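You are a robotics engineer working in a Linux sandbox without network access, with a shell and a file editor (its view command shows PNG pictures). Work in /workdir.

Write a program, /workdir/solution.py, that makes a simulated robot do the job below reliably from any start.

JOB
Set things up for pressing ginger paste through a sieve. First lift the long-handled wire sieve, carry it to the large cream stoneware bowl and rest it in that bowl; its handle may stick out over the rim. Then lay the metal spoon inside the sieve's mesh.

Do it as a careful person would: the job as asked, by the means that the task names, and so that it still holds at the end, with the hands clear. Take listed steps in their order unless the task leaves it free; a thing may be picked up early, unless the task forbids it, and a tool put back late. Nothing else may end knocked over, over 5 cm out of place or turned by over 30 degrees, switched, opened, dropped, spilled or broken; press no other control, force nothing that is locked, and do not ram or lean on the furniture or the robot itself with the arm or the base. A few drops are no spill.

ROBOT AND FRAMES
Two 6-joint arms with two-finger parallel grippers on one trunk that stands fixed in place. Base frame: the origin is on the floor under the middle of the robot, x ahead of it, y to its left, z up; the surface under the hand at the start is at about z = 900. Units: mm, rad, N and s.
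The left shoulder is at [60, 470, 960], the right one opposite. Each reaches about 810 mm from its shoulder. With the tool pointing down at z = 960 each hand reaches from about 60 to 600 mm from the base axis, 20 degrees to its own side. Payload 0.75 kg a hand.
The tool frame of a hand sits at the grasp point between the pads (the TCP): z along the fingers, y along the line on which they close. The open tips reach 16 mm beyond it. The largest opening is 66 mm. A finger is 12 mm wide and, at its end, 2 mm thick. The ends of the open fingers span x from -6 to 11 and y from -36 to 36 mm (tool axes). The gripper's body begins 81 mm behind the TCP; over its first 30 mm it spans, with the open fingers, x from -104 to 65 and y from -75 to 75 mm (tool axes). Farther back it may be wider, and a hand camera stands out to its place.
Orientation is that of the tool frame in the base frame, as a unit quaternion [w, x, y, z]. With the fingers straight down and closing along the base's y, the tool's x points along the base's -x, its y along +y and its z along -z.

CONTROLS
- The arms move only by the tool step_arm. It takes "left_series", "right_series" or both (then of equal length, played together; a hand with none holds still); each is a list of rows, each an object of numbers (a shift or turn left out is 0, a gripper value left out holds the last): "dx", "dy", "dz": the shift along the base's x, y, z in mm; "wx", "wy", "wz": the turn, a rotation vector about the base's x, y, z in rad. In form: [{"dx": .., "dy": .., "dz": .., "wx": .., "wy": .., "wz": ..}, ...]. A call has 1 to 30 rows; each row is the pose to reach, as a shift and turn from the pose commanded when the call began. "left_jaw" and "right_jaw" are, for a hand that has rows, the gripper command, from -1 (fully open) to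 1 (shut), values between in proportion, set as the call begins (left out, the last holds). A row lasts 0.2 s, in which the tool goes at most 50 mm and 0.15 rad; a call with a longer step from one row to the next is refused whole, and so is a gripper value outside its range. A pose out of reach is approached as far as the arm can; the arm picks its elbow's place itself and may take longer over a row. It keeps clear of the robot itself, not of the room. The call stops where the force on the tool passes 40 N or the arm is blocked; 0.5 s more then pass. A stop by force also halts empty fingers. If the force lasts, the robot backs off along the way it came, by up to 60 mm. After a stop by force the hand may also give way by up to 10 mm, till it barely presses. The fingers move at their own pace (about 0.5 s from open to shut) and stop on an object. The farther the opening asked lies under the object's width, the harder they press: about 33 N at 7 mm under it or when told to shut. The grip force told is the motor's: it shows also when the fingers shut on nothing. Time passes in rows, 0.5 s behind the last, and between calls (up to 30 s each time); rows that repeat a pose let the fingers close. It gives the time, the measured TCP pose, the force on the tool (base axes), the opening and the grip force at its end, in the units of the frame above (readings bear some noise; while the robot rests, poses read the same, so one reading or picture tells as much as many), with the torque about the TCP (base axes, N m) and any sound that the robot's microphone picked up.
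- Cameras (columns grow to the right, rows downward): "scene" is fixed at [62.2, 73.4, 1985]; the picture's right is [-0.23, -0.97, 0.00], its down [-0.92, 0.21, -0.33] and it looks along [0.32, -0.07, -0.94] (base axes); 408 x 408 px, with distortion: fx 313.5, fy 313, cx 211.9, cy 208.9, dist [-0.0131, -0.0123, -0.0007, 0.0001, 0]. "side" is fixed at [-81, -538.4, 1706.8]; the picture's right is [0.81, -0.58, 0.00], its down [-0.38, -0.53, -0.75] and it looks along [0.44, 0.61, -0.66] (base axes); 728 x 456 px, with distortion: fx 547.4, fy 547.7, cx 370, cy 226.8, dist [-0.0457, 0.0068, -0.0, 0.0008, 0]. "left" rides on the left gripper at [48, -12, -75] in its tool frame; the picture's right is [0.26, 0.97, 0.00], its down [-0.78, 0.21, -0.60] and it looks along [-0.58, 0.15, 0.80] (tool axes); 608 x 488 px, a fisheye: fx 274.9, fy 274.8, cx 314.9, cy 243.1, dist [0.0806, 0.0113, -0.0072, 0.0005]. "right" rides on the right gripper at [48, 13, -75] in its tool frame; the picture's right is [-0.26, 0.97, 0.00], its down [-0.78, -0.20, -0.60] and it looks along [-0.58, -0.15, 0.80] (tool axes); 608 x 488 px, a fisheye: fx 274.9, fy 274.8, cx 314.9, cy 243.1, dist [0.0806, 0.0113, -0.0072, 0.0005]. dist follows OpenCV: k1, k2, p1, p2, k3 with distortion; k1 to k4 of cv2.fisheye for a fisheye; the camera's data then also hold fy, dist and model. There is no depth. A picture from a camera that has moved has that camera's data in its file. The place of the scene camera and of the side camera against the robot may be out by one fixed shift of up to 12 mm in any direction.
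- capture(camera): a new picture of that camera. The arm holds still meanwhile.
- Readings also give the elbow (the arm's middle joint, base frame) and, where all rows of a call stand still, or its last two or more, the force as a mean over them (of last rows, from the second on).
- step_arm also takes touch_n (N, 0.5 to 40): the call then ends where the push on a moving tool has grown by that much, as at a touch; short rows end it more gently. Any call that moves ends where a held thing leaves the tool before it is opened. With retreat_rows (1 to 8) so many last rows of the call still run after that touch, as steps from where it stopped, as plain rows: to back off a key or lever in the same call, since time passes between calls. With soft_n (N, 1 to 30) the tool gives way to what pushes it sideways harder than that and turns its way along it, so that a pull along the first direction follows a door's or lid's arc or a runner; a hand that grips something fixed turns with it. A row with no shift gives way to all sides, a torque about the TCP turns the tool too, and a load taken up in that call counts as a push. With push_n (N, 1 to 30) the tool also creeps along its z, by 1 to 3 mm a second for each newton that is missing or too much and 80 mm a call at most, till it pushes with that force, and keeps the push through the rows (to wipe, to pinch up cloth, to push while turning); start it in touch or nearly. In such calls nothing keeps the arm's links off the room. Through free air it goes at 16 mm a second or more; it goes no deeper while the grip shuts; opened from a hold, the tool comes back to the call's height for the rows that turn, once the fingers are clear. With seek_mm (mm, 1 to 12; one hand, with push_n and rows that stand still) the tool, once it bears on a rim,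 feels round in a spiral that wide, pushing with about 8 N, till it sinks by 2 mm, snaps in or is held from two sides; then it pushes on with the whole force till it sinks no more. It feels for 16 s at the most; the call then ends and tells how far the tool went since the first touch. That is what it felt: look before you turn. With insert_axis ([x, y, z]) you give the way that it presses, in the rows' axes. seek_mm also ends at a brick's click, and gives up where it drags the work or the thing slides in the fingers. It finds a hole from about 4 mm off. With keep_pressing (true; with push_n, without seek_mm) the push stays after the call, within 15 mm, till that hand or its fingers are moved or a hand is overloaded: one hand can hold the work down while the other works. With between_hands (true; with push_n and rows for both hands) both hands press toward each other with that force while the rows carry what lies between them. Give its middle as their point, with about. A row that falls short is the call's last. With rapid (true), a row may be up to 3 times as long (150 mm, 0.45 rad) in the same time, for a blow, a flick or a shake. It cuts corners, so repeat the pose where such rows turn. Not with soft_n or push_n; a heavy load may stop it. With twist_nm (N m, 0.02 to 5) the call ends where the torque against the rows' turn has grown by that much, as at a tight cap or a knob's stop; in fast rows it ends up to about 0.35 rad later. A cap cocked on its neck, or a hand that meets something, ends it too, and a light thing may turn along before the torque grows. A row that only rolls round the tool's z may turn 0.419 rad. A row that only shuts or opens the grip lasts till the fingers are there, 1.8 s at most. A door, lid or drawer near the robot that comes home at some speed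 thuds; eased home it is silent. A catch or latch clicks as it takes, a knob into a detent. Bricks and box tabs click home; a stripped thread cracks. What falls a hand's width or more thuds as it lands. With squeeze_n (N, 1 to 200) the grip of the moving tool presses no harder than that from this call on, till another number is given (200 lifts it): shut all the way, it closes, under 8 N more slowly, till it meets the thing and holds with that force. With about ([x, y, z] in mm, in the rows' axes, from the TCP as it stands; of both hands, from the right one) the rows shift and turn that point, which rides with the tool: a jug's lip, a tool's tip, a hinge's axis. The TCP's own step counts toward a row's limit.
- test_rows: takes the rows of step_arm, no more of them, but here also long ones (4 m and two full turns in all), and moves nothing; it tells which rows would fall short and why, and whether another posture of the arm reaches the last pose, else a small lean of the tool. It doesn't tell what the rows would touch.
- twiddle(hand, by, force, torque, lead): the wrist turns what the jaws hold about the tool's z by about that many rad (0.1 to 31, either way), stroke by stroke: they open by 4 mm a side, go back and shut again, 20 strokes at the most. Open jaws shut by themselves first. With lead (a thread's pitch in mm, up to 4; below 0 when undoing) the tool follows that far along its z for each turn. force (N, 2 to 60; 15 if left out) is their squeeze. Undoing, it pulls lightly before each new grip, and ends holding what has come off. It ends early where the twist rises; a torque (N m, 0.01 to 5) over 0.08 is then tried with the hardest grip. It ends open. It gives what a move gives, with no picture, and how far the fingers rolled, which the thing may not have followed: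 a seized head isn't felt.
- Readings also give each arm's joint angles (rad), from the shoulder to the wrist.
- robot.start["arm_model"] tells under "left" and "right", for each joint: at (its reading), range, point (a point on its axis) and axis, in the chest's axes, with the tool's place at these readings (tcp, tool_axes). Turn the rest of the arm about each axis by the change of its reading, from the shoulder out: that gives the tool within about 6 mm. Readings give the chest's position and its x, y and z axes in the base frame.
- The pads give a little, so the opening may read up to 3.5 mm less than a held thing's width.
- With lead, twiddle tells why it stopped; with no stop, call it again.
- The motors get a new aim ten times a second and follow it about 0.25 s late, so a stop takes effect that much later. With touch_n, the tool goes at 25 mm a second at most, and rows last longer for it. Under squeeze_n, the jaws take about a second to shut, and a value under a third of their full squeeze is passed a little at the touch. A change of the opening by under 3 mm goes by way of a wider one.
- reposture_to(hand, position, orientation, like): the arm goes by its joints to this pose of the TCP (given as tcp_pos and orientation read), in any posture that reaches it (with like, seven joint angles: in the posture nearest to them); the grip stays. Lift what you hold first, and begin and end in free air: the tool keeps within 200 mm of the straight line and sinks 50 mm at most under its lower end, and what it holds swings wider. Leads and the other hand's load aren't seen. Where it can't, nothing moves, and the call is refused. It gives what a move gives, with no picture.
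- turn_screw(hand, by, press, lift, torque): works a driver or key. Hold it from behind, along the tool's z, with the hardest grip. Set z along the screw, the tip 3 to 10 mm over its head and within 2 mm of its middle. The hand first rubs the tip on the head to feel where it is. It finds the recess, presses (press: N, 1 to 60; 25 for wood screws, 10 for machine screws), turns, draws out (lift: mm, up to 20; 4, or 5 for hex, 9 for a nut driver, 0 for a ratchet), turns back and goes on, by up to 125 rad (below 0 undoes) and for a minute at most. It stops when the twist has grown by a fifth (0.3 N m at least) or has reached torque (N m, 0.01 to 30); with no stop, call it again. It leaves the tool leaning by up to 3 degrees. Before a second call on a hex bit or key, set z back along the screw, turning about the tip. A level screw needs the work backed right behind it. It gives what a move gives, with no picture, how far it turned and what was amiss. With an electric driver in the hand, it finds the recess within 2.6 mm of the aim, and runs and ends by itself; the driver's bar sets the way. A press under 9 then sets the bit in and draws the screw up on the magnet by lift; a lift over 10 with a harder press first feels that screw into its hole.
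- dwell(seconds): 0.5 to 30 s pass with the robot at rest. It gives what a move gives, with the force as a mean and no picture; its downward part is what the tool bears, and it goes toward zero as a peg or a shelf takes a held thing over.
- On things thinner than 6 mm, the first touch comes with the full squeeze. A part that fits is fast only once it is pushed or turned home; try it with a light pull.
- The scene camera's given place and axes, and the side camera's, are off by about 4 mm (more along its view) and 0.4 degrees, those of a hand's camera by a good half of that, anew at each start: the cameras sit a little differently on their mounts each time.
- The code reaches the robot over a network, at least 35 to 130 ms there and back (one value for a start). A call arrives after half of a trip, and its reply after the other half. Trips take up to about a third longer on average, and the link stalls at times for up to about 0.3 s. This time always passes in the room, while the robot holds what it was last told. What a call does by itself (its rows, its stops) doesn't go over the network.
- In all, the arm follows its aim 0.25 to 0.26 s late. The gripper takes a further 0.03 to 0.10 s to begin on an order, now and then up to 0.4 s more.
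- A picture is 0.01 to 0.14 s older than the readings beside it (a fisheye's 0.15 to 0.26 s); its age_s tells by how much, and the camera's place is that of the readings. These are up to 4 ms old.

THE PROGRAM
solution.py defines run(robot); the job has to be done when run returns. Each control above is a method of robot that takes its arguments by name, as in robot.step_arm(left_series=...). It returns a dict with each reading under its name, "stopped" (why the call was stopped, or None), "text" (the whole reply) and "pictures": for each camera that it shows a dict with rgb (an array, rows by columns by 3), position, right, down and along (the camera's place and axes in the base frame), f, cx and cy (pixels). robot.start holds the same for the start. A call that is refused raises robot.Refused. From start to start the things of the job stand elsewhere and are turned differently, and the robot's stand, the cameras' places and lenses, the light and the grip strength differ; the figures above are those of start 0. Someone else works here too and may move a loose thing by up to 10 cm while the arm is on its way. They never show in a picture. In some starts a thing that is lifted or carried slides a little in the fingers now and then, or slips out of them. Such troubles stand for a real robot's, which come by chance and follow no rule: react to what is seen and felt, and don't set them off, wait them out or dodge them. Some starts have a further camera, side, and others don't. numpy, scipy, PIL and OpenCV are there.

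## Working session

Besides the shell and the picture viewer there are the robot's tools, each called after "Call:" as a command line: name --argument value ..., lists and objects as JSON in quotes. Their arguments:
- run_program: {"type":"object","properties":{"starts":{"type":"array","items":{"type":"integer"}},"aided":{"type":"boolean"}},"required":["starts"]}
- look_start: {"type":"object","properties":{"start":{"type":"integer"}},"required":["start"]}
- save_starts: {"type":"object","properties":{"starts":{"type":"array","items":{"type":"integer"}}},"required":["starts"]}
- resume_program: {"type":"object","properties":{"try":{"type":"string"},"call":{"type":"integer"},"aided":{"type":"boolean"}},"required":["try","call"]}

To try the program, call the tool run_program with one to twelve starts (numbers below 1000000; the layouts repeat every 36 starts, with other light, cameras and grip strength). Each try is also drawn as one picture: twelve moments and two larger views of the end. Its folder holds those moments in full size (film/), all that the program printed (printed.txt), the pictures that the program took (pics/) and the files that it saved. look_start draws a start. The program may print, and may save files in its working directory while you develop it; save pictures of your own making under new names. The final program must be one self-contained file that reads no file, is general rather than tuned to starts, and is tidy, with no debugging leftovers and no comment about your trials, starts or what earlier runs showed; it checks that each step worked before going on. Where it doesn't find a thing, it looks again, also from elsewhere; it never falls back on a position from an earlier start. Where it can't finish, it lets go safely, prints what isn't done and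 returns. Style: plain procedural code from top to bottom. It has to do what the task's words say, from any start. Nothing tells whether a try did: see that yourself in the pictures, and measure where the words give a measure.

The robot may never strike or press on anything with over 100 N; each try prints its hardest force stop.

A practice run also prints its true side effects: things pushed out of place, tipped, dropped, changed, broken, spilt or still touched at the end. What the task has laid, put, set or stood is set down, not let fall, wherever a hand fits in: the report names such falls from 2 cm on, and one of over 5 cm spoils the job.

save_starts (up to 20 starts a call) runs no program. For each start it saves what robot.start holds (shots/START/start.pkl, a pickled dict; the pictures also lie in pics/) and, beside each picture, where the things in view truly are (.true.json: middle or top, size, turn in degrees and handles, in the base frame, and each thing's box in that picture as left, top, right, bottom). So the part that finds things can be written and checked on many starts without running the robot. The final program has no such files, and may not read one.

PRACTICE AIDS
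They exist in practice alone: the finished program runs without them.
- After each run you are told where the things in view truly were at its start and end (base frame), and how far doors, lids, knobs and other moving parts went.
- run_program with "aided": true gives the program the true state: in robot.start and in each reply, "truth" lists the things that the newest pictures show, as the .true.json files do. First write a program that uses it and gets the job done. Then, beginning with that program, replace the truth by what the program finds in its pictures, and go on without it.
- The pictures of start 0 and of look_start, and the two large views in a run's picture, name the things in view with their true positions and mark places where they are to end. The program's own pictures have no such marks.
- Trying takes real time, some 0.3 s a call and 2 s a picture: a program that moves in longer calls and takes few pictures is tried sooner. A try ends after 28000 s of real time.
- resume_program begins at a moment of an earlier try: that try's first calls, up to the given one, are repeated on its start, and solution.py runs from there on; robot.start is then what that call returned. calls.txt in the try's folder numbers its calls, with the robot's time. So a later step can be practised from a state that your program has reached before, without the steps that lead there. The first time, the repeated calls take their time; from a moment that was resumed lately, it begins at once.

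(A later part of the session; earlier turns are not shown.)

View /workdir/v/a.png

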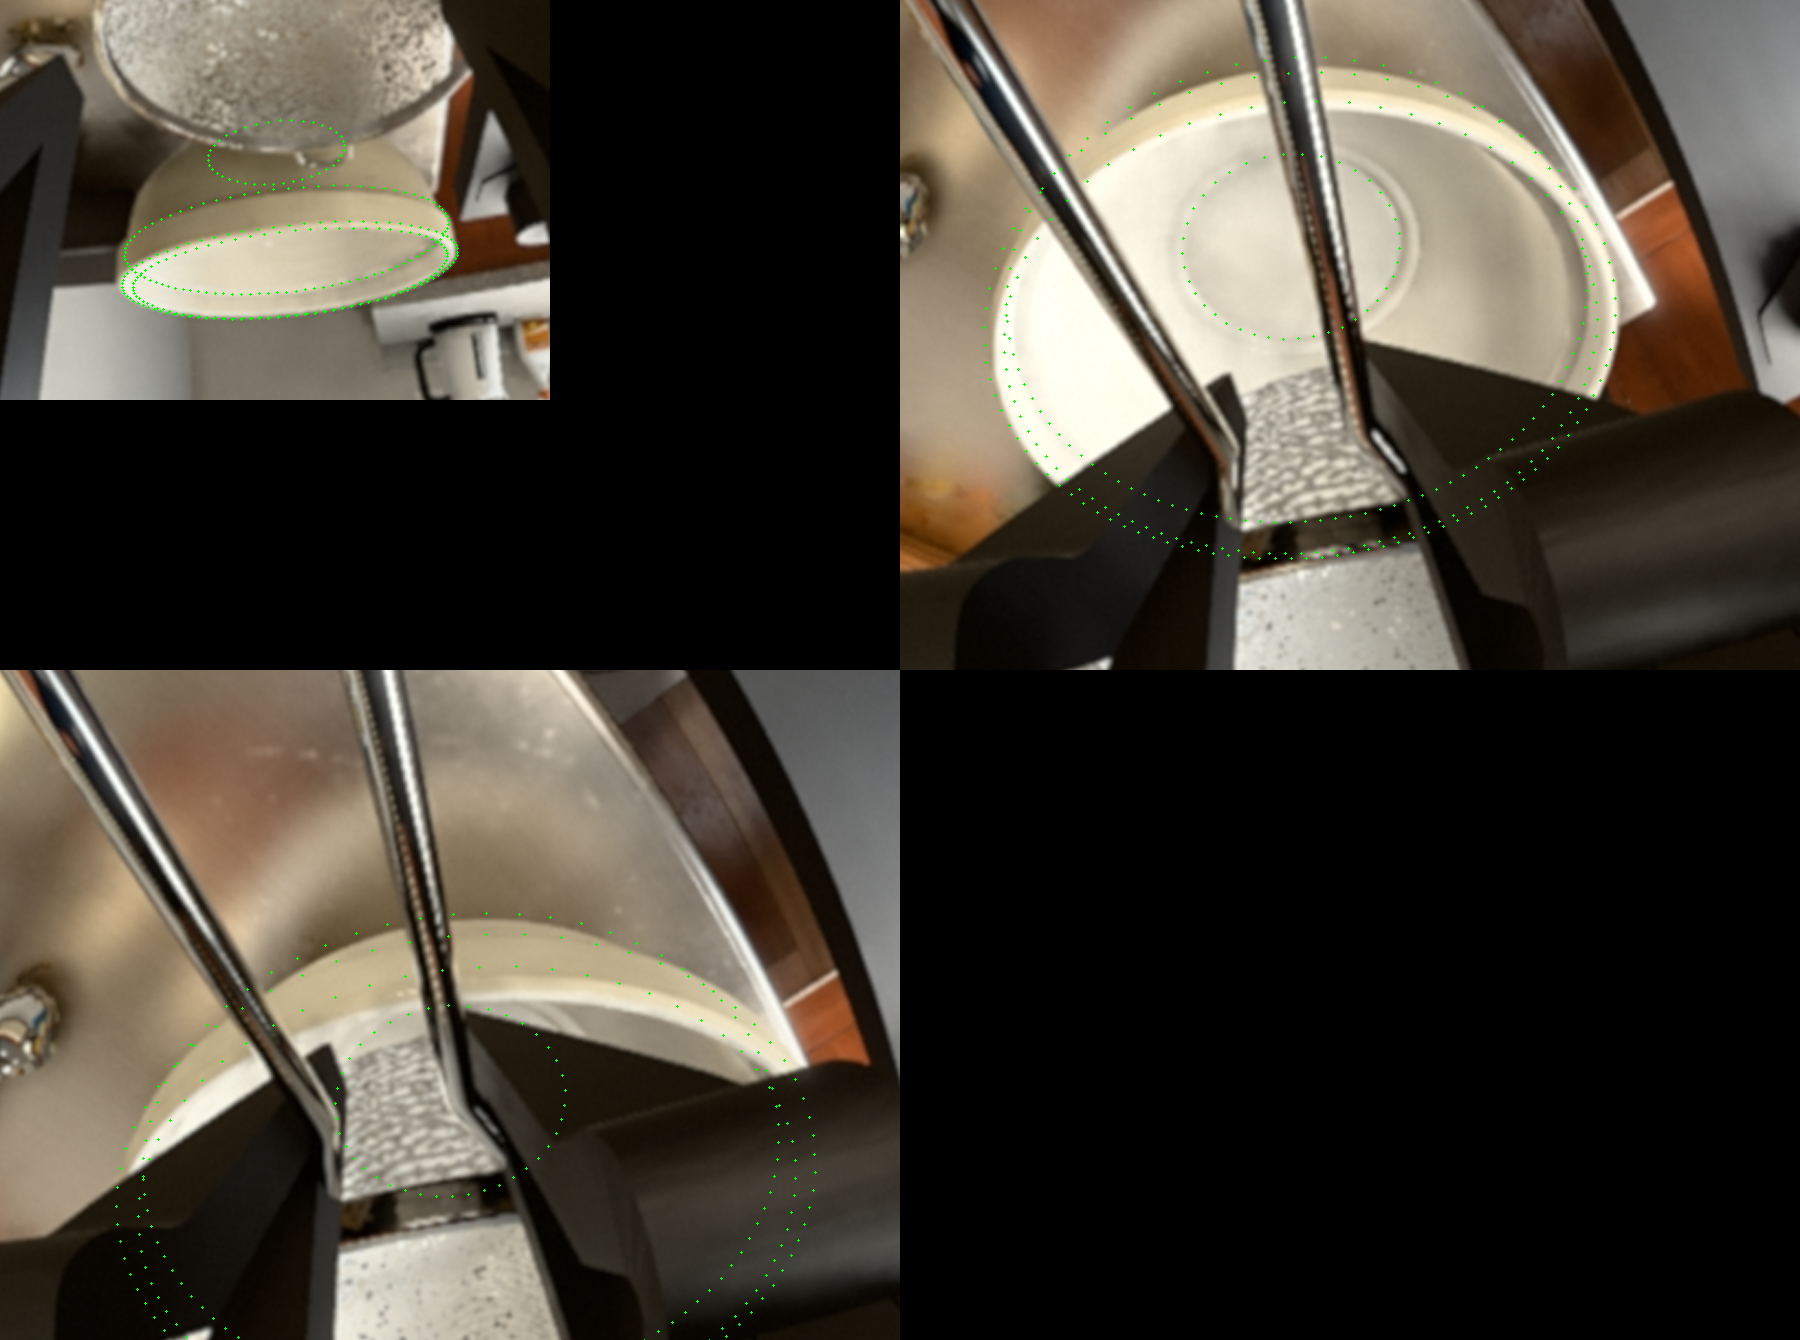

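```bash
cd /workdir; cat build.sh; wc src/*.py; cat src/0_head.py src/1_vision.py
```

```text
#!/bin/sh
cd /workdir; cat src/0_head.py src/1_vision.py src/1b_find.py src/2_plan.py src/3_move.py src/4_act.py > solution.py
[ "$1" = clean ] || cat src/debug.py >> solution.py
python -m pyflakes solution.py 2>/dev/null || python -c "import ast;ast.parse(open('/workdir/solution.py').read())"
   68   296  2224 src/0_head.py
  146   962  7074 src/1_vision.py
  110   844  6098 src/1b_find.py
  201  1369 10422 src/2_plan.py
   75   367  2952 src/3_move.py
  223  1119  8968 src/4_act.py
   66   504  3702 src/debug.py
   41   344  2523 src/probe1.py
   43   342  2439 src/probe2.py
    8    37   314 src/probe3.py
   27   160  1730 src/probe_lib.py
 1008  6344 48446 total
"""Rest the wire sieve in the stoneware bowl, then lay the spoon in its mesh.

A pose is [x, y, z, yaw, pitch, roll] in mm and degrees; a positive pitch lifts the +x end.
The frame of a hand sits at the TCP, with z back along the fingers and its camera on the -x side.
"""
import cv2
import numpy as np
from scipy.spatial import cKDTree
from scipy.spatial.transform import Rotation as Rot

COUNTER = 900.0
HANDS = ("right", "left")
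SHOULDER = {"right": np.array([60.0, -470.0, 960.0]), "left": np.array([60.0, 470.0, 960.0])}
UPPER_ARM, FOREARM, WRIST, STRETCH = 305.9, 299.9, 199.7, 594.0
PARK = {"right": np.array([300, -470, 1260, 25, 28, 0.0]), "left": np.array([300, 470, 1260, -35, 28, 0.0])}
TOOL_DOWN = Rot.from_quat([0, 1, 0, 0])
RNG = np.random.default_rng(0)


# Poses and shapes

def turns(poses):
    return Rot.from_euler("ZYX", np.asarray(poses, float)[..., 3:] * [1, -1, 1], degrees=True)


def posed(place, turn):
    return np.concatenate([place, turn.as_euler("ZYX", degrees=True) * [1, -1, 1]], -1)


def chain(outer, inner):
    """The pose inner, given in the frame outer, in the frame that outer is given in."""
    outer, inner = np.asarray(outer, float), np.asarray(inner, float)
    return posed(outer[..., :3] + turns(outer).apply(inner[..., :3]), turns(outer) * turns(inner))


def invert(pose):
    back = turns(pose).inv()
    return posed(-back.apply(np.asarray(pose, float)[..., :3]), back)


def placed(poses, points):
    """Points of a shape at each of the poses."""
    return points[:, :3] @ turns(poses).as_matrix().swapaxes(-1, -2) + np.asarray(poses)[..., None, :3]


def wrap(degrees):
    return (degrees + 180) % 360 - 180


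def apart(a, b):
    return np.linalg.norm(np.asarray(a)[..., :2] - np.asarray(b)[..., :2], axis=-1)


def raised(pose, mm):
    return pose + np.array([0, 0, mm, 0, 0, 0])


def grid(*ranges):
    return np.stack(np.meshgrid(*ranges, indexing="ij"), -1).reshape(-1, len(ranges)).astype(float)


def ring(rx, ry=None, x=0.0, z=0.0, count=72):
    a = np.linspace(0, 2 * np.pi, count + 1)
    return np.c_[x + rx * np.cos(a), (ry or rx) * np.sin(a), np.full(count + 1, z)]


def balls(points, radius):
    return np.c_[points, np.full(len(points), radius)]


# Seeing

def line(corners, step, weight=1.0):
    """Model rows (point, direction, edge weight, texture weight) along a polyline."""
    corners = np.asarray(corners, float)
    along = np.r_[0, np.cumsum(np.linalg.norm(np.diff(corners, axis=0), axis=1))]
    count = max(2, round(along[-1] / step))
    at = (np.arange(count) + 0.5) * along[-1] / count
    here, ahead = (np.stack([np.interp(s, along, c) for c in corners.T], 1) for s in (at, at + 0.5))
    return np.c_[here, 2 * (ahead - here), np.full(count, weight), np.zeros(count)]


def spots(points, weight):
    """Model rows for places that look busy (positive weight) or calm (negative weight)."""
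    return np.c_[np.asarray(points, float), np.tile([1, 0, 0, 0, weight], (len(points), 1))]


def mirrored(half):
    half = np.array(half, float)
    return np.r_[half, half[-2::-1] * [1, -1, 1]]


def shifted(model, pose):
    return np.c_[placed(pose, model), turns(pose).apply(model[:, 3:6]), model[:, 6:]]


def project(cam, points):
    """Pixel columns and rows of points in the base frame."""
    axes = np.array([cam["right"], cam["down"], cam["along"]], np.float32)
    local = (np.asarray(points, np.float32) - np.asarray(cam["position"], np.float32)) @ axes.T
    x, y, z = local[..., 0], local[..., 1], local[..., 2]
    k = [float(v) for v in cam["dist"]]
    if cam["model"] == "fisheye":
        r = np.hypot(x, y) + 1e-6
        t = np.minimum(np.arctan2(r, z), 1.7)
        s = t * t
        gain = t * (1 + s * (k[0] + s * (k[1] + s * (k[2] + s * k[3])))) / r
    else:
        z = np.maximum(z, 1.0)
        s = np.minimum((x * x + y * y) / (z * z), 1.5)
        gain = (1 + s * (k[0] + s * k[1])) / z
    return cam["f"] * x * gain + cam["cx"], cam["fy"] * y * gain + cam["cy"]


def past_fingers(cam, pose, width):
    """Mask of the part of a hand camera's picture that shows the room."""
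    rows, columns = np.indices(cam["rgb"].shape[:2]) - np.array([cam["cy"], cam["cx"]])[:, None, None]
    mask = ((np.hypot(columns, rows) < 1.2 * cam["f"]) & (rows < 0.55 * cam["f"])).astype(np.uint8)
    for side in (-1, 1):
        finger = np.r_[grid([-7, 7], [0, 3], [-17]), grid([-15, 10], [0, 24], [20]), grid([-30, 20], [0, 60], [60])]
        blot(cam, mask, placed(pose, (finger + [0, width / 2, 0]) * [1, side, 1]))
    return cv2.erode(mask, np.ones((11, 11)))


def blot(cam, image, points):
    """Blank the outline of the points in an image of that camera."""
    cv2.fillConvexPoly(image, cv2.convexHull(np.stack(project(cam, points), 1).astype(np.int32)), (0, 0, 0, 0))


def feature_field(rgb, mask):
    """Per pixel: two channels for the direction of a crisp edge, one for how busy it is, one for the mask."""
    rgb = cv2.GaussianBlur(rgb.astype(np.float32), (0, 0), 0.7)
    rgb = rgb - cv2.GaussianBlur(rgb, (0, 0), 2.5)
    gx = cv2.Sobel(rgb, cv2.CV_32F, 1, 0, scale=1 / 8)
    gy = cv2.Sobel(rgb, cv2.CV_32F, 0, 1, scale=1 / 8)
    xx, yy, xy = (gx * gx).mean(2), (gy * gy).mean(2), (gx * gy).mean(2)
    total = xx + yy + max(4.0, 9 * np.percentile((xx + yy)[mask > 0], 40))
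    return (np.dstack([yy - xx, -2 * xy, xx + yy, total]) * (mask / total)[..., None]).astype(np.float32)


def tinted(view, low, high):
    """The view with a colour range (hue, saturation, value) in place of busyness."""
    field = view["field"].copy()
    inside = cv2.inRange(cv2.cvtColor(view["rgb"], cv2.COLOR_RGB2HSV), low, high) > 0
    field[..., 2] = np.where(inside, 1, -0.5) * field[..., 3]
    return dict(view, field=field)


def thin_only(view):
    """The view with the borders between large light and dark areas turned into shapeless clutter."""
    pixels = view["f"] / np.linalg.norm(view["position"] - [500, 0, COUNTER])
    shade = np.log(cv2.medianBlur(view["rgb"], 2 * int(20 * pixels) + 1).mean(2) + 10)
    steep = pixels * np.hypot(*np.gradient(cv2.GaussianBlur(shade, (0, 0), 9 * pixels))) > 0.014
    return dict(view, field=np.where(steep[..., None], view["field"][..., 3:] * np.float32([0, 0, 1, 1]), view["field"]))


def without(views, points):
    views = [dict(view, field=view["field"].copy()) for view in views]
    for view in views:
        blot(view, view["field"], points)
    return views


def scores(views, model, poses, blur):
    """How well the model matches at each pose, summed over the views; blur is in mm."""
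    total = np.zeros(len(poses))
    for view in views:
        sigma = blur * view["f"] / np.linalg.norm(view["position"] - placed(poses[len(poses) // 2], model).mean(0))
        field = cv2.GaussianBlur(view["field"], (0, 0), max(0.6, sigma))
        for part in np.array_split(np.arange(len(poses)), 1 + len(poses) * len(model) // 200000):
            turn = turns(poses[part]).as_matrix().astype(np.float32).transpose(0, 2, 1)
            points = model[:, :3].astype(np.float32) @ turn + poses[part, None, :3].astype(np.float32)
            u, v = project(view, points)
            du, dv = project(view, points + model[:, 3:6].astype(np.float32) @ turn)
            du, dv = du - u, dv - v
            seen = cv2.remap(field, u, v, cv2.INTER_LINEAR)
            along = (seen[..., 0] * (du * du - dv * dv) + seen[..., 1] * 2 * du * dv) / (du * du + dv * dv + 1e-9)
            total[part] += view["weight"] * np.maximum(along @ model[:, 6] + seen[..., 2] @ model[:, 7], 0)
    return total / np.maximum(model[:, 6:], 0).sum()


def refine(views, model, pose, spread, blurs, trust=None):
    """The best matching pose near the given one, and its score; trust is a pose and its likely errors."""
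    mean, spread = np.array(pose, float), np.array(spread, float)
    cov = np.diag(spread ** 2)
    for blur in blurs:
        cov = cov + np.diag((0.08 * blur * spread) ** 2)
        for _ in range(6):
            poses = RNG.multivariate_normal(mean, cov, 250)
            value = scores(views, model, poses, blur)
            if trust is not None:
                value = value / max(value.max(), 0.01) - 0.01 * (((poses - trust[0]) / trust[1]) ** 2).sum(1)
            best = poses[np.argsort(-value)[:25]]
            cov = 0.3 * cov + 0.7 * (best - mean).T @ (best - mean) / len(best)
            mean = best.mean(0)
    return mean, scores(views, model, mean[None], blurs[-1])[0]


def peaks(views, model, poses, blur, count):
    """The best matching poses, some way apart."""
    found = []
    for pose in poses[np.argsort(-scores(views, model, poses, blur))[:3000]]:
        if len(found) < count and all(apart(pose, other) > 25 for other in found):
            found.append(pose)
    return found


def aligned(view, model):
    """The view of a hand's camera, turned so that it agrees with a model of known things in the base frame."""
    model = shifted(model, np.r_[-view["position"], 0, 0, 0])
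    angles = np.arange(-7.5, 8, 1.5)
    start = peaks([view], model[::2], grid(*view["position"][:, None], angles, angles, angles), 4, 1)[0]
    back = turns(refine([view], model, start, [0, 0, 0, 1, 1, 1], (3, 2))[0]).inv()
    return dict(view, **{axis: back.apply(view[axis]) for axis in ("right", "down", "along")})
```

```bash
cd /workdir; cat src/1b_find.py src/2_plan.py
```

```text
# What things look like

def drum(foot, top, height, base=0):
    """Model of an upright round thing: rims, sides and the colour inside."""
    low, high = ring(foot, z=base, count=16)[1:], ring(top, z=height, count=16)[1:]
    inside = np.linspace(low, high, 4)[:, ::2].reshape(-1, 3) * [0.7, 0.7, 1]
    sides = [line(ends, 40, 0.5) for ends in zip(low, high)]
    return np.vstack([line(ring(foot, z=base), 14), line(ring(top, z=height), 14), *sides, spots(inside, 0.7)])


def column(radius, top, x=0.0):
    """Points on the side and top of an upright cylinder."""
    side = [ring(radius, x=x, z=z, count=int(radius / 1.5)) for z in np.arange(top, 0, -12)]
    return np.vstack(side + [ring(r, x=x, z=top, count=int(r / 1.5) + 1) for r in np.arange(0, radius, 12)])


def box(x, y, z):
    return np.c_[[x, x, -x, -x, x], [-y, y, y, -y, -y], [z] * 5]


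YELLOW = (20, 130, 80), (32, 255, 255)
CLUTTER = {  # colour range, model, solid shape, span of the turns to try
    "reamer": (YELLOW, np.r_[line(ring(61, z=125), 10), spots(np.r_[ring(50, z=125, count=16), ring(25, z=120, count=8)], 1),
                             spots([(66, 0, 125)], 2), line([(70, 0, 115), (98, 0, 105)], 6)],
               np.r_[column(62, 130), column(25, 155), column(15, 120, 82)], 360),
    "jar": (YELLOW, drum(37, 35, 128), column(38, 128), 1),
    "bottle": (((88, 55, 30), (112, 255, 190)), drum(29, 29, 140), np.r_[column(30, 165), column(20, 200)], 1),
    "tub": (((0, 0, 130), (180, 70, 255)), drum(72, 89, 207), np.r_[column(92, 208), column(112, 208)[:75]], 1),
    "pan": (((0, 0, 0), (180, 255, 75)), np.r_[line(box(122, 65, 68), 14), spots(box(105, 48, 68), 2), spots(box(45, 48, 68), 2),
                                               spots(np.r_[box(145, 45, 68), box(90, 88, 68), box(30, 88, 68)], -1.5)],
            grid(np.linspace(-122, 122, 21), np.linspace(-65, 65, 12), [40, 68]), 180),
}
BOWL_RIM = line(ring(127), 10)
SIEVE_RIM = line(ring(88, z=-1), 8)
SIEVE_MESH = spots(np.r_[ring(68, z=-25, count=13)[1:], ring(42, z=-55, count=9)[1:]], 1)
SIEVE_WIRE = np.r_[SIEVE_RIM, line(mirrored([(86, 20, 0), (120, 9.3, 0), (226, 12.2, 0), (234, 9, 0), (238, 0, 0)]), 4.5),
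                   line(mirrored([(-88, 16, 0), (-100, 16, 0), (-106, 10, 0), (-106, 0, 0)]), 8)]
SPOON_HEAD = np.r_[line(ring(31, 19, 63, 12), 7), spots(np.r_[ring(20, 11, 63, 6, 9)[1:], [(56, 0, 2), (70, 0, 2)]], 1)]
SPOON_STEM = line(mirrored([(32, 2.5, 13), (0, 3, 11), (-40, 5, 7), (-85, 6.5, 3), (-94, 0, 3)]), 6)
SPOON_CLEAR = spots(np.r_[np.delete(ring(44, 32, 63, 0, 14)[1:], [5, 6, 7], 0), grid(np.arange(-90, 21, 18), [-17, 17], [0]),
                          grid([-108, -116, -124, -132], [0], [0])], -1.5)
SPOON = np.r_[SPOON_HEAD, SPOON_STEM, SPOON_CLEAR]


# Finding things in the whole room

def everywhere(step, z, yaws=(0,)):
    return grid(np.arange(200, 900, step), np.arange(-700, 600, step), [COUNTER + z], yaws, [0], [0])


def best_fit(views, model, starts, spread):
    return max((refine(views, model, start, spread, (2, 1)) for start in starts), key=lambda fit: fit[1])


def find_bowl(views):
    return best_fit(views, BOWL_RIM, peaks(views, BOWL_RIM[::2], everywhere(6, 125), 3, 3), [4, 4, 0, 0, 0, 0])


def find_sieve(views):
    yaws, shifts = np.arange(-180, 180, 2.5), [-6, 0, 6]
    near = np.r_[grid(shifts, shifts, [-2], yaws, [-6.3], [0]), grid(shifts, shifts, [5], yaws, [-21], [0])]
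    rims = peaks(views, np.r_[SIEVE_RIM, SIEVE_MESH][::2], everywhere(6, 82), 3, 4)
    starts = [peaks(views, SIEVE_WIRE[::2], rim + near, 3, 1)[0] for rim in rims]
    return best_fit(views, np.r_[SIEVE_WIRE, SIEVE_MESH], starts, [4, 4, 0, 2, 0, 0])


def find_sieve_in_bowl(views, bowl):
    shifts = np.arange(-24, 25, 6)
    near = grid(shifts, shifts, [-30], np.arange(-180, 180, 2.5), [15.5], [0])
    starts = peaks(views, SIEVE_WIRE[::2], bowl * [1, 1, 1, 0, 0, 0] + near, 3, 2)
    return best_fit(views, np.r_[SIEVE_WIRE, SIEVE_MESH], starts, [4, 4, 0, 2, 0, 0])


def find_spoon(views):
    """Head and stem must both be there, as a long edge passes for a stem and any clutter for a head."""
    views = [thin_only(view) for view in views]
    blob = np.r_[spots(np.r_[ring(14, z=8, count=8)[1:], [(0, 0, 5)]], 1), spots(ring(42, count=12)[1:], -0.6)]
    near = chain(grid(*[np.arange(-12, 13, 4)] * 2, [0], np.arange(-180, 180, 4), [0], [0]), [-63, 0, 0, 0, 0, 0])
    starts = [peaks(views, SPOON[::2], head + near, 3, 1)[0] for head in peaks(views, blob, everywhere(5, 0), 3, 20)]
    starts = np.array(starts)[np.argsort(-spoon_likeness(views, np.array(starts)))[:4]]
    fits = np.array([refine(views, SPOON, start, [4, 4, 0, 3, 0, 0], (2, 1))[0] for start in starts])
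    value = spoon_likeness(views, fits)
    return fits[value.argmax()], value.max()


def spoon_likeness(views, poses):
    head, stem = (scores(views, np.r_[part, SPOON_CLEAR * [1, 1, 1, 1, 1, 1, 1, 0.5]], poses, 1.5) for part in (SPOON_HEAD, SPOON_STEM))
    return np.sqrt(head * stem)


def find_clutter(views, name):
    colour, model, _, span = CLUTTER[name]
    views = [tinted(view, *colour) for view in views]
    starts = peaks(views, model[::2], everywhere(10, 0, np.arange(0, span % 360 + 1, 15)), 5, 3)
    near = grid([-6, 0, 6], [-6, 0, 6], [0], np.arange(0, span, 7.5), [0], [0])
    return best_fit(views, model, [peaks(views, model, start + near, 3, 1)[0] for start in starts], [4, 4, 0, span > 1, 0, 0])


def find_near(view, model, guesses, reach, swing):
    """The pose and score of a thing in a hand's picture, within reach mm and swing degrees of a guess."""
    shifts = np.linspace(-reach, reach, 2 * (reach // 6) + 1)
    near = grid(shifts, shifts, [-8, 8], np.linspace(-swing, swing, 2 * (swing // 4) + 1), [0], [0])
    fits = []
    for guess in guesses:
        for start in peaks([view], model[::3], guess + near, 4, 2):
            trust = np.r_[start[:2], guess[2], start[3], guess[4:]], [50, 50, 9, 30, 3.5, 3.5]
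            fits.append(refine([view], model, start, [4, 4, 5, 2 * (swing > 0), 2, 2], (3, 2, 1), trust))
    return max(fits, key=lambda fit: fit[1])


# Planning

BOWL_WALL = np.vstack([ring(r, z=z) for r, z in ((128, 0), (121, 0), (121, -25), (113, -50), (101, -75), (83, -100))])
HAND_BODY = np.r_[balls(grid([0], [-50, -25, 0, 25, 50], [103]), 29), balls(grid([-12, 12], [-30, 30], [62]), 17),
                  balls(grid([0], [-24, 24], [32]), 13), balls(grid([-55], [-12, 12], [82]), 13),
                  balls([(-38, 0, 102)], 14), balls(grid([52, 80], [0], [108]), 28),
                  balls(grid([5], [0], [135, 157, 179, 200]), 26)]
FOREARM_RADII = np.array([22, 22, 22, 22, 22, 22, 24, 34, 42, 42])
FINGERTIPS = balls(grid([0], [-22, 22], [-9, 8]), 7)
SIEVE_FRAME = np.r_[ring(88, count=36), grid(np.arange(100, 239, 11.5), [-11, 11], [0]), grid([-104], [-12, 12], [0])]
SIEVE_SOLID = np.r_[balls(SIEVE_FRAME[::2], 4), balls(np.r_[ring(45, z=-35, count=8), [(0, 0, -50)]], 30)]
SPOON_SOLID = np.r_[balls(grid(np.arange(-90, 31, 20), [0], [7]), 6), balls(grid([50, 76], [0], [10]), 18)]


def arm_joints(hand, poses):
    """Wrist, elbow, the wrist's distance from the shoulder and its bend in degrees."""
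    back = turns(poses).apply([0, 0, 1])
    wrist = poses[:, :3] + WRIST * back
    span = np.linalg.norm(wrist - SHOULDER[hand], axis=1, keepdims=True)
    out = (wrist - SHOULDER[hand]) / span
    up = ([0, 0, 1] - out * out[:, 2:]) / np.sqrt(1 - out[:, 2:] ** 2)
    along = np.minimum((span ** 2 + UPPER_ARM ** 2 - FOREARM ** 2) / (2 * span), UPPER_ARM)
    elbow = SHOULDER[hand] + along * out + np.sqrt(UPPER_ARM ** 2 - along ** 2) * up
    bend = np.degrees(np.arccos(np.clip(((elbow - wrist) * back).sum(1) / FOREARM, -1, 1)))
    return wrist, elbow, span[:, 0], bend


def bearing(hand, poses):
    return np.degrees(np.arctan2(poses[..., 1] - SHOULDER[hand][1], poses[..., 0] - SHOULDER[hand][0]))


def reachable(hand, poses):
    _, _, span, bend = arm_joints(hand, poses)
    twist = np.abs(wrap(poses[:, 3] - bearing(hand, poses)))
    return (span < STRETCH + 1) & (span > 280) & (bend > 17) & (bend < 121) & (twist < 135)


def overreach(hand, poses):
    """The level shift by which each wrist lies beyond the arm's reach."""
    wrist = arm_joints(hand, poses)[0] - SHOULDER[hand]
    allowed = np.sqrt(np.maximum(STRETCH ** 2 - wrist[:, 2:] ** 2, 1))
    return wrist * [1, 1, 0] * np.maximum(1 - allowed / np.linalg.norm(wrist[:, :2], axis=1, keepdims=True), 0)


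def drawn_in(hand, poses):
    """The poses, leant and then moved toward the shoulder where the arm is too short for them."""
    lean = np.cross(overreach(hand, poses), [0, 0, 1]) / WRIST
    lean /= np.maximum(np.linalg.norm(lean, axis=1, keepdims=True) / 0.3, 1)
    poses = posed(poses[:, :3], Rot.from_rotvec(lean) * turns(poses))
    return posed(poses[:, :3] - overreach(hand, poses), turns(poses))


def gap(tree, centres, radii):
    return (np.minimum(tree.query(centres, distance_upper_bound=80)[0], 80) - radii).min(-1)


def clearance(hand, poses, tree):
    """The least room in mm round hand and forearm at each pose; far below zero if out of reach."""
    room = np.full(len(poses), -200.0)
    ok = reachable(hand, poses)
    if ok.any():
        wrist, elbow, _, _ = arm_joints(hand, poses[ok])
        forearm = wrist[:, None] + np.linspace(0.1, 1, 10)[:, None] * (elbow - wrist)[:, None]
        body = placed(poses[ok], HAND_BODY)
        floor = (body[..., 2] - HAND_BODY[:, 3]).min(1) - COUNTER
        room[ok] = np.min([gap(tree, body, HAND_BODY[:, 3]), gap(tree, forearm, FOREARM_RADII), floor], axis=0)
    return room


def crowding(room):
    return np.exp(np.minimum((15 - room) / 7, 20))


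def between(hand, start, goal, count):
    """Poses from start to goal, swinging round the shoulder."""
    ends = np.array([start, goal], float)
    angle = bearing(hand, ends)
    polar = np.c_[angle, apart(ends, SHOULDER[hand]), ends[:, 2], wrap(ends[:, 3] - angle), ends[:, 4:]]
    a, r, z, twist, pitch, roll = np.linspace(*polar, count + 1)[1:].T
    x, y = SHOULDER[hand][0] + r * np.cos(np.radians(a)), SHOULDER[hand][1] + r * np.sin(np.radians(a))
    return drawn_in(hand, np.c_[x, y, z, a + twist, pitch, roll])


def route(hand, start, goal, tree, load=None):
    """Corners of the roomiest way up, across and down, and the least room along it."""
    best = None
    for height in np.arange(max(start[2], goal[2]), max(start[2], goal[2], 1190) + 1, 20):
        corners = [start, raised(start, height - start[2]), raised(goal, height - goal[2]), goal]
        corners[1:] = drawn_in(hand, np.array(corners[1:]))
        poses = np.vstack([between(hand, a, b, n) for a, b, n in zip(corners, corners[1:], (6, 30, 6))])
        room = np.minimum(clearance(hand, poses, tree), gap(tree, placed(poses, FINGERTIPS), FINGERTIPS[:, 3]))
        if load is not None:
            room = np.minimum(room, gap(tree, placed(poses, load), load[:, 3]))
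        cost = crowding(room - 10).sum() + height / 40
        if best is None or cost < best[0]:
            best = cost, corners[1:], room.min()
    return best[1:]


def stance_cost(hand, poses, tree):
    """Low where the hand has room and the arm some reach to spare."""
    spare = STRETCH - arm_joints(hand, poses)[2]
    twist = wrap(poses[:, 3] - bearing(hand, poses))
    return crowding(clearance(hand, poses, tree)) + crowding(spare + 8) / 2 + (twist / 130) ** 4


def grips_of(name):
    """Poses of a hand in the frame of the thing that it holds, and how much each is disliked."""
    if name == "sieve":
        grips = np.r_[grid([116], [0], [0], [180], np.arange(-20, 39, 3), [0]),
                      grid([122], [0], [0], [0], np.arange(0, 49, 6), [0])]
        return grips, (grips[:, 3] == 0) + (grips[:, 4] / 50) ** 2
    grips = grid([-70, -50, -30, -10, 10, 22, 60], [0], [16], [0, 180], np.r_[-8:33:8, 36:51:4], [0])
    return grips, ((grips[:, 0] + 30) / 55) ** 2 + (grips[:, 4] / 50) ** 2


def rests_of(job, name):
    """Poses in which the thing lies at its goal, and how much each is disliked."""
    if name == "sieve":
        yaw, pitch = grid(np.arange(-180, 180, 5), [12, 15.5, 19]).T
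        rests = chain(np.c_[np.tile(job["bowl"][:3], (len(yaw), 1)), yaw, 0 * yaw, 0 * yaw], [123, 0, 6, 0, 0, 0])
        rests[:, 4] = pitch
        return chain(rests, [-116, 0, 0, 0, 0, 0]), ((pitch - 17) / 4) ** 2
    side, slope, roll = grid(np.arange(-180, 180, 10), [12, 20, 28, 36], [-36, -18, 0, 18, 36]).T
    on_rim = np.c_[86 * np.cos(np.radians(side)), 86 * np.sin(np.radians(side)), 0 * side, side + 180, -slope, 0 * side]
    rests = chain(job["sieve"], chain(on_rim, np.c_[96 - 1.75 * slope, np.zeros((len(side), 5))]))
    rests[:, 5] = roll
    room = gap(cKDTree(placed(job["bowl"], BOWL_WALL)), placed(rests, SPOON_SOLID), SPOON_SOLID[:, 3])
    return rests, ((slope - 28) / 14) ** 2 + (side / 130) ** 2 + (roll / 28) ** 2 + crowding(room + 16)


def on_counter(name, x, y, yaw):
    z, pitch = (80, -6.3) if name == "sieve" else (0, 0)
    return np.stack(np.broadcast_arrays(x, y, COUNTER + z, yaw, pitch, 0), -1).astype(float)


def surroundings(job, *names):
    """A search tree of the clutter, the bowl and the named things."""
    shapes = {"sieve": SIEVE_FRAME, "spoon": SPOON_SOLID}
    parts = [placed(job[name], shapes[name]) for name in names]
    return cKDTree(np.vstack([job["clutter"], placed(job["bowl"], BOWL_WALL), *parts]))


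def pair_costs(hand, things, grips, tree):
    """The stance cost of each grip (columns) on each pose of a thing (rows)."""
    poses = chain(np.repeat(things, len(grips), 0), np.tile(grips, (len(things), 1)))
    return stance_cost(hand, poses, tree).reshape(len(things), len(grips))


def spare_places(job, name, count):
    """Random clear poses on the counter, among the places where the three things first stood."""
    x, y = (RNG.dirichlet([0.6] * len(job["ground"]), count) @ job["ground"]).T
    places = on_counter(name, x, y, RNG.uniform(-180, 180, count))
    solid = SIEVE_SOLID if name == "sieve" else SPOON_SOLID
    tree = surroundings(job, "spoon" if name == "sieve" else "sieve")
    places = places[gap(tree, placed(places, solid), solid[:, 3]) > 22]
    if name == "spoon":
        ends = placed(places, solid)[:, [0, -1], 0]
        places = places[ends.min(1) > job["ground"][:, 0].min() - 35]
    return places


def plan_move(job, name):
    """The best way on: hand, its pose on the lying thing, and where to regrip (None: straight to the goal)."""
    tree = surroundings(job, "sieve") if name == "spoon" else surroundings(job)
    grips, dislike = grips_of(name)
    rests, rest_cost = rests_of(job, name)
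    skews = np.arange(-40, 41, 10) if name == "spoon" else np.zeros(1)
    picks, finish, options = {}, {}, []
    for hand in HANDS:
        tried = np.repeat(grips, len(skews), 0)
        tried[:, 3] += np.tile(skews, len(grips))
        cost = pair_costs(hand, job[name][None], tried, tree).reshape(len(grips), -1) + (skews / 22) ** 2
        picks[hand] = cost.min(1) + dislike, tried.reshape(len(grips), -1, 6)[np.arange(len(grips)), cost.argmin(1)]
        finish[hand] = (pair_costs(hand, rests, grips, tree) + rest_cost[:, None]).min(0)
        total = picks[hand][0] + finish[hand]
        options.append((total.min(), hand, picks[hand][1][total.argmin()], None))
    if min(option[0] for option in options) > 4:
        places = spare_places(job, name, 900)
        onward = np.full(len(places), np.inf)
        for hand in HANDS:
            good = np.argsort(finish[hand] + dislike)[:24]
            cost = pair_costs(hand, places, grips[good], tree) + (finish[hand] + dislike)[good]
            onward = np.minimum(onward, cost.min(1))
        order = np.argsort(onward)[:60]
        for hand in HANDS:
            good = np.argsort(picks[hand][0])[:40]
            total = pair_costs(hand, places[order], grips[good], tree) + picks[hand][0][good] + onward[order, None] + 2
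            place, grip = np.unravel_index(total.argmin(), total.shape)
            options.append((total.min(), hand, picks[hand][1][good[grip]], places[order[place]]))
    return min(options, key=lambda option: option[0])


def plan_rest(job, name, hand, grip):
    """The cost and the pose of the best way to lay the held thing at its goal."""
    tree = surroundings(job, "sieve") if name == "spoon" else surroundings(job)
    rests, rest_cost = rests_of(job, name)
    cost = stance_cost(hand, chain(rests, grip), tree) + rest_cost
    return cost.min(), rests[cost.argmin()]
```

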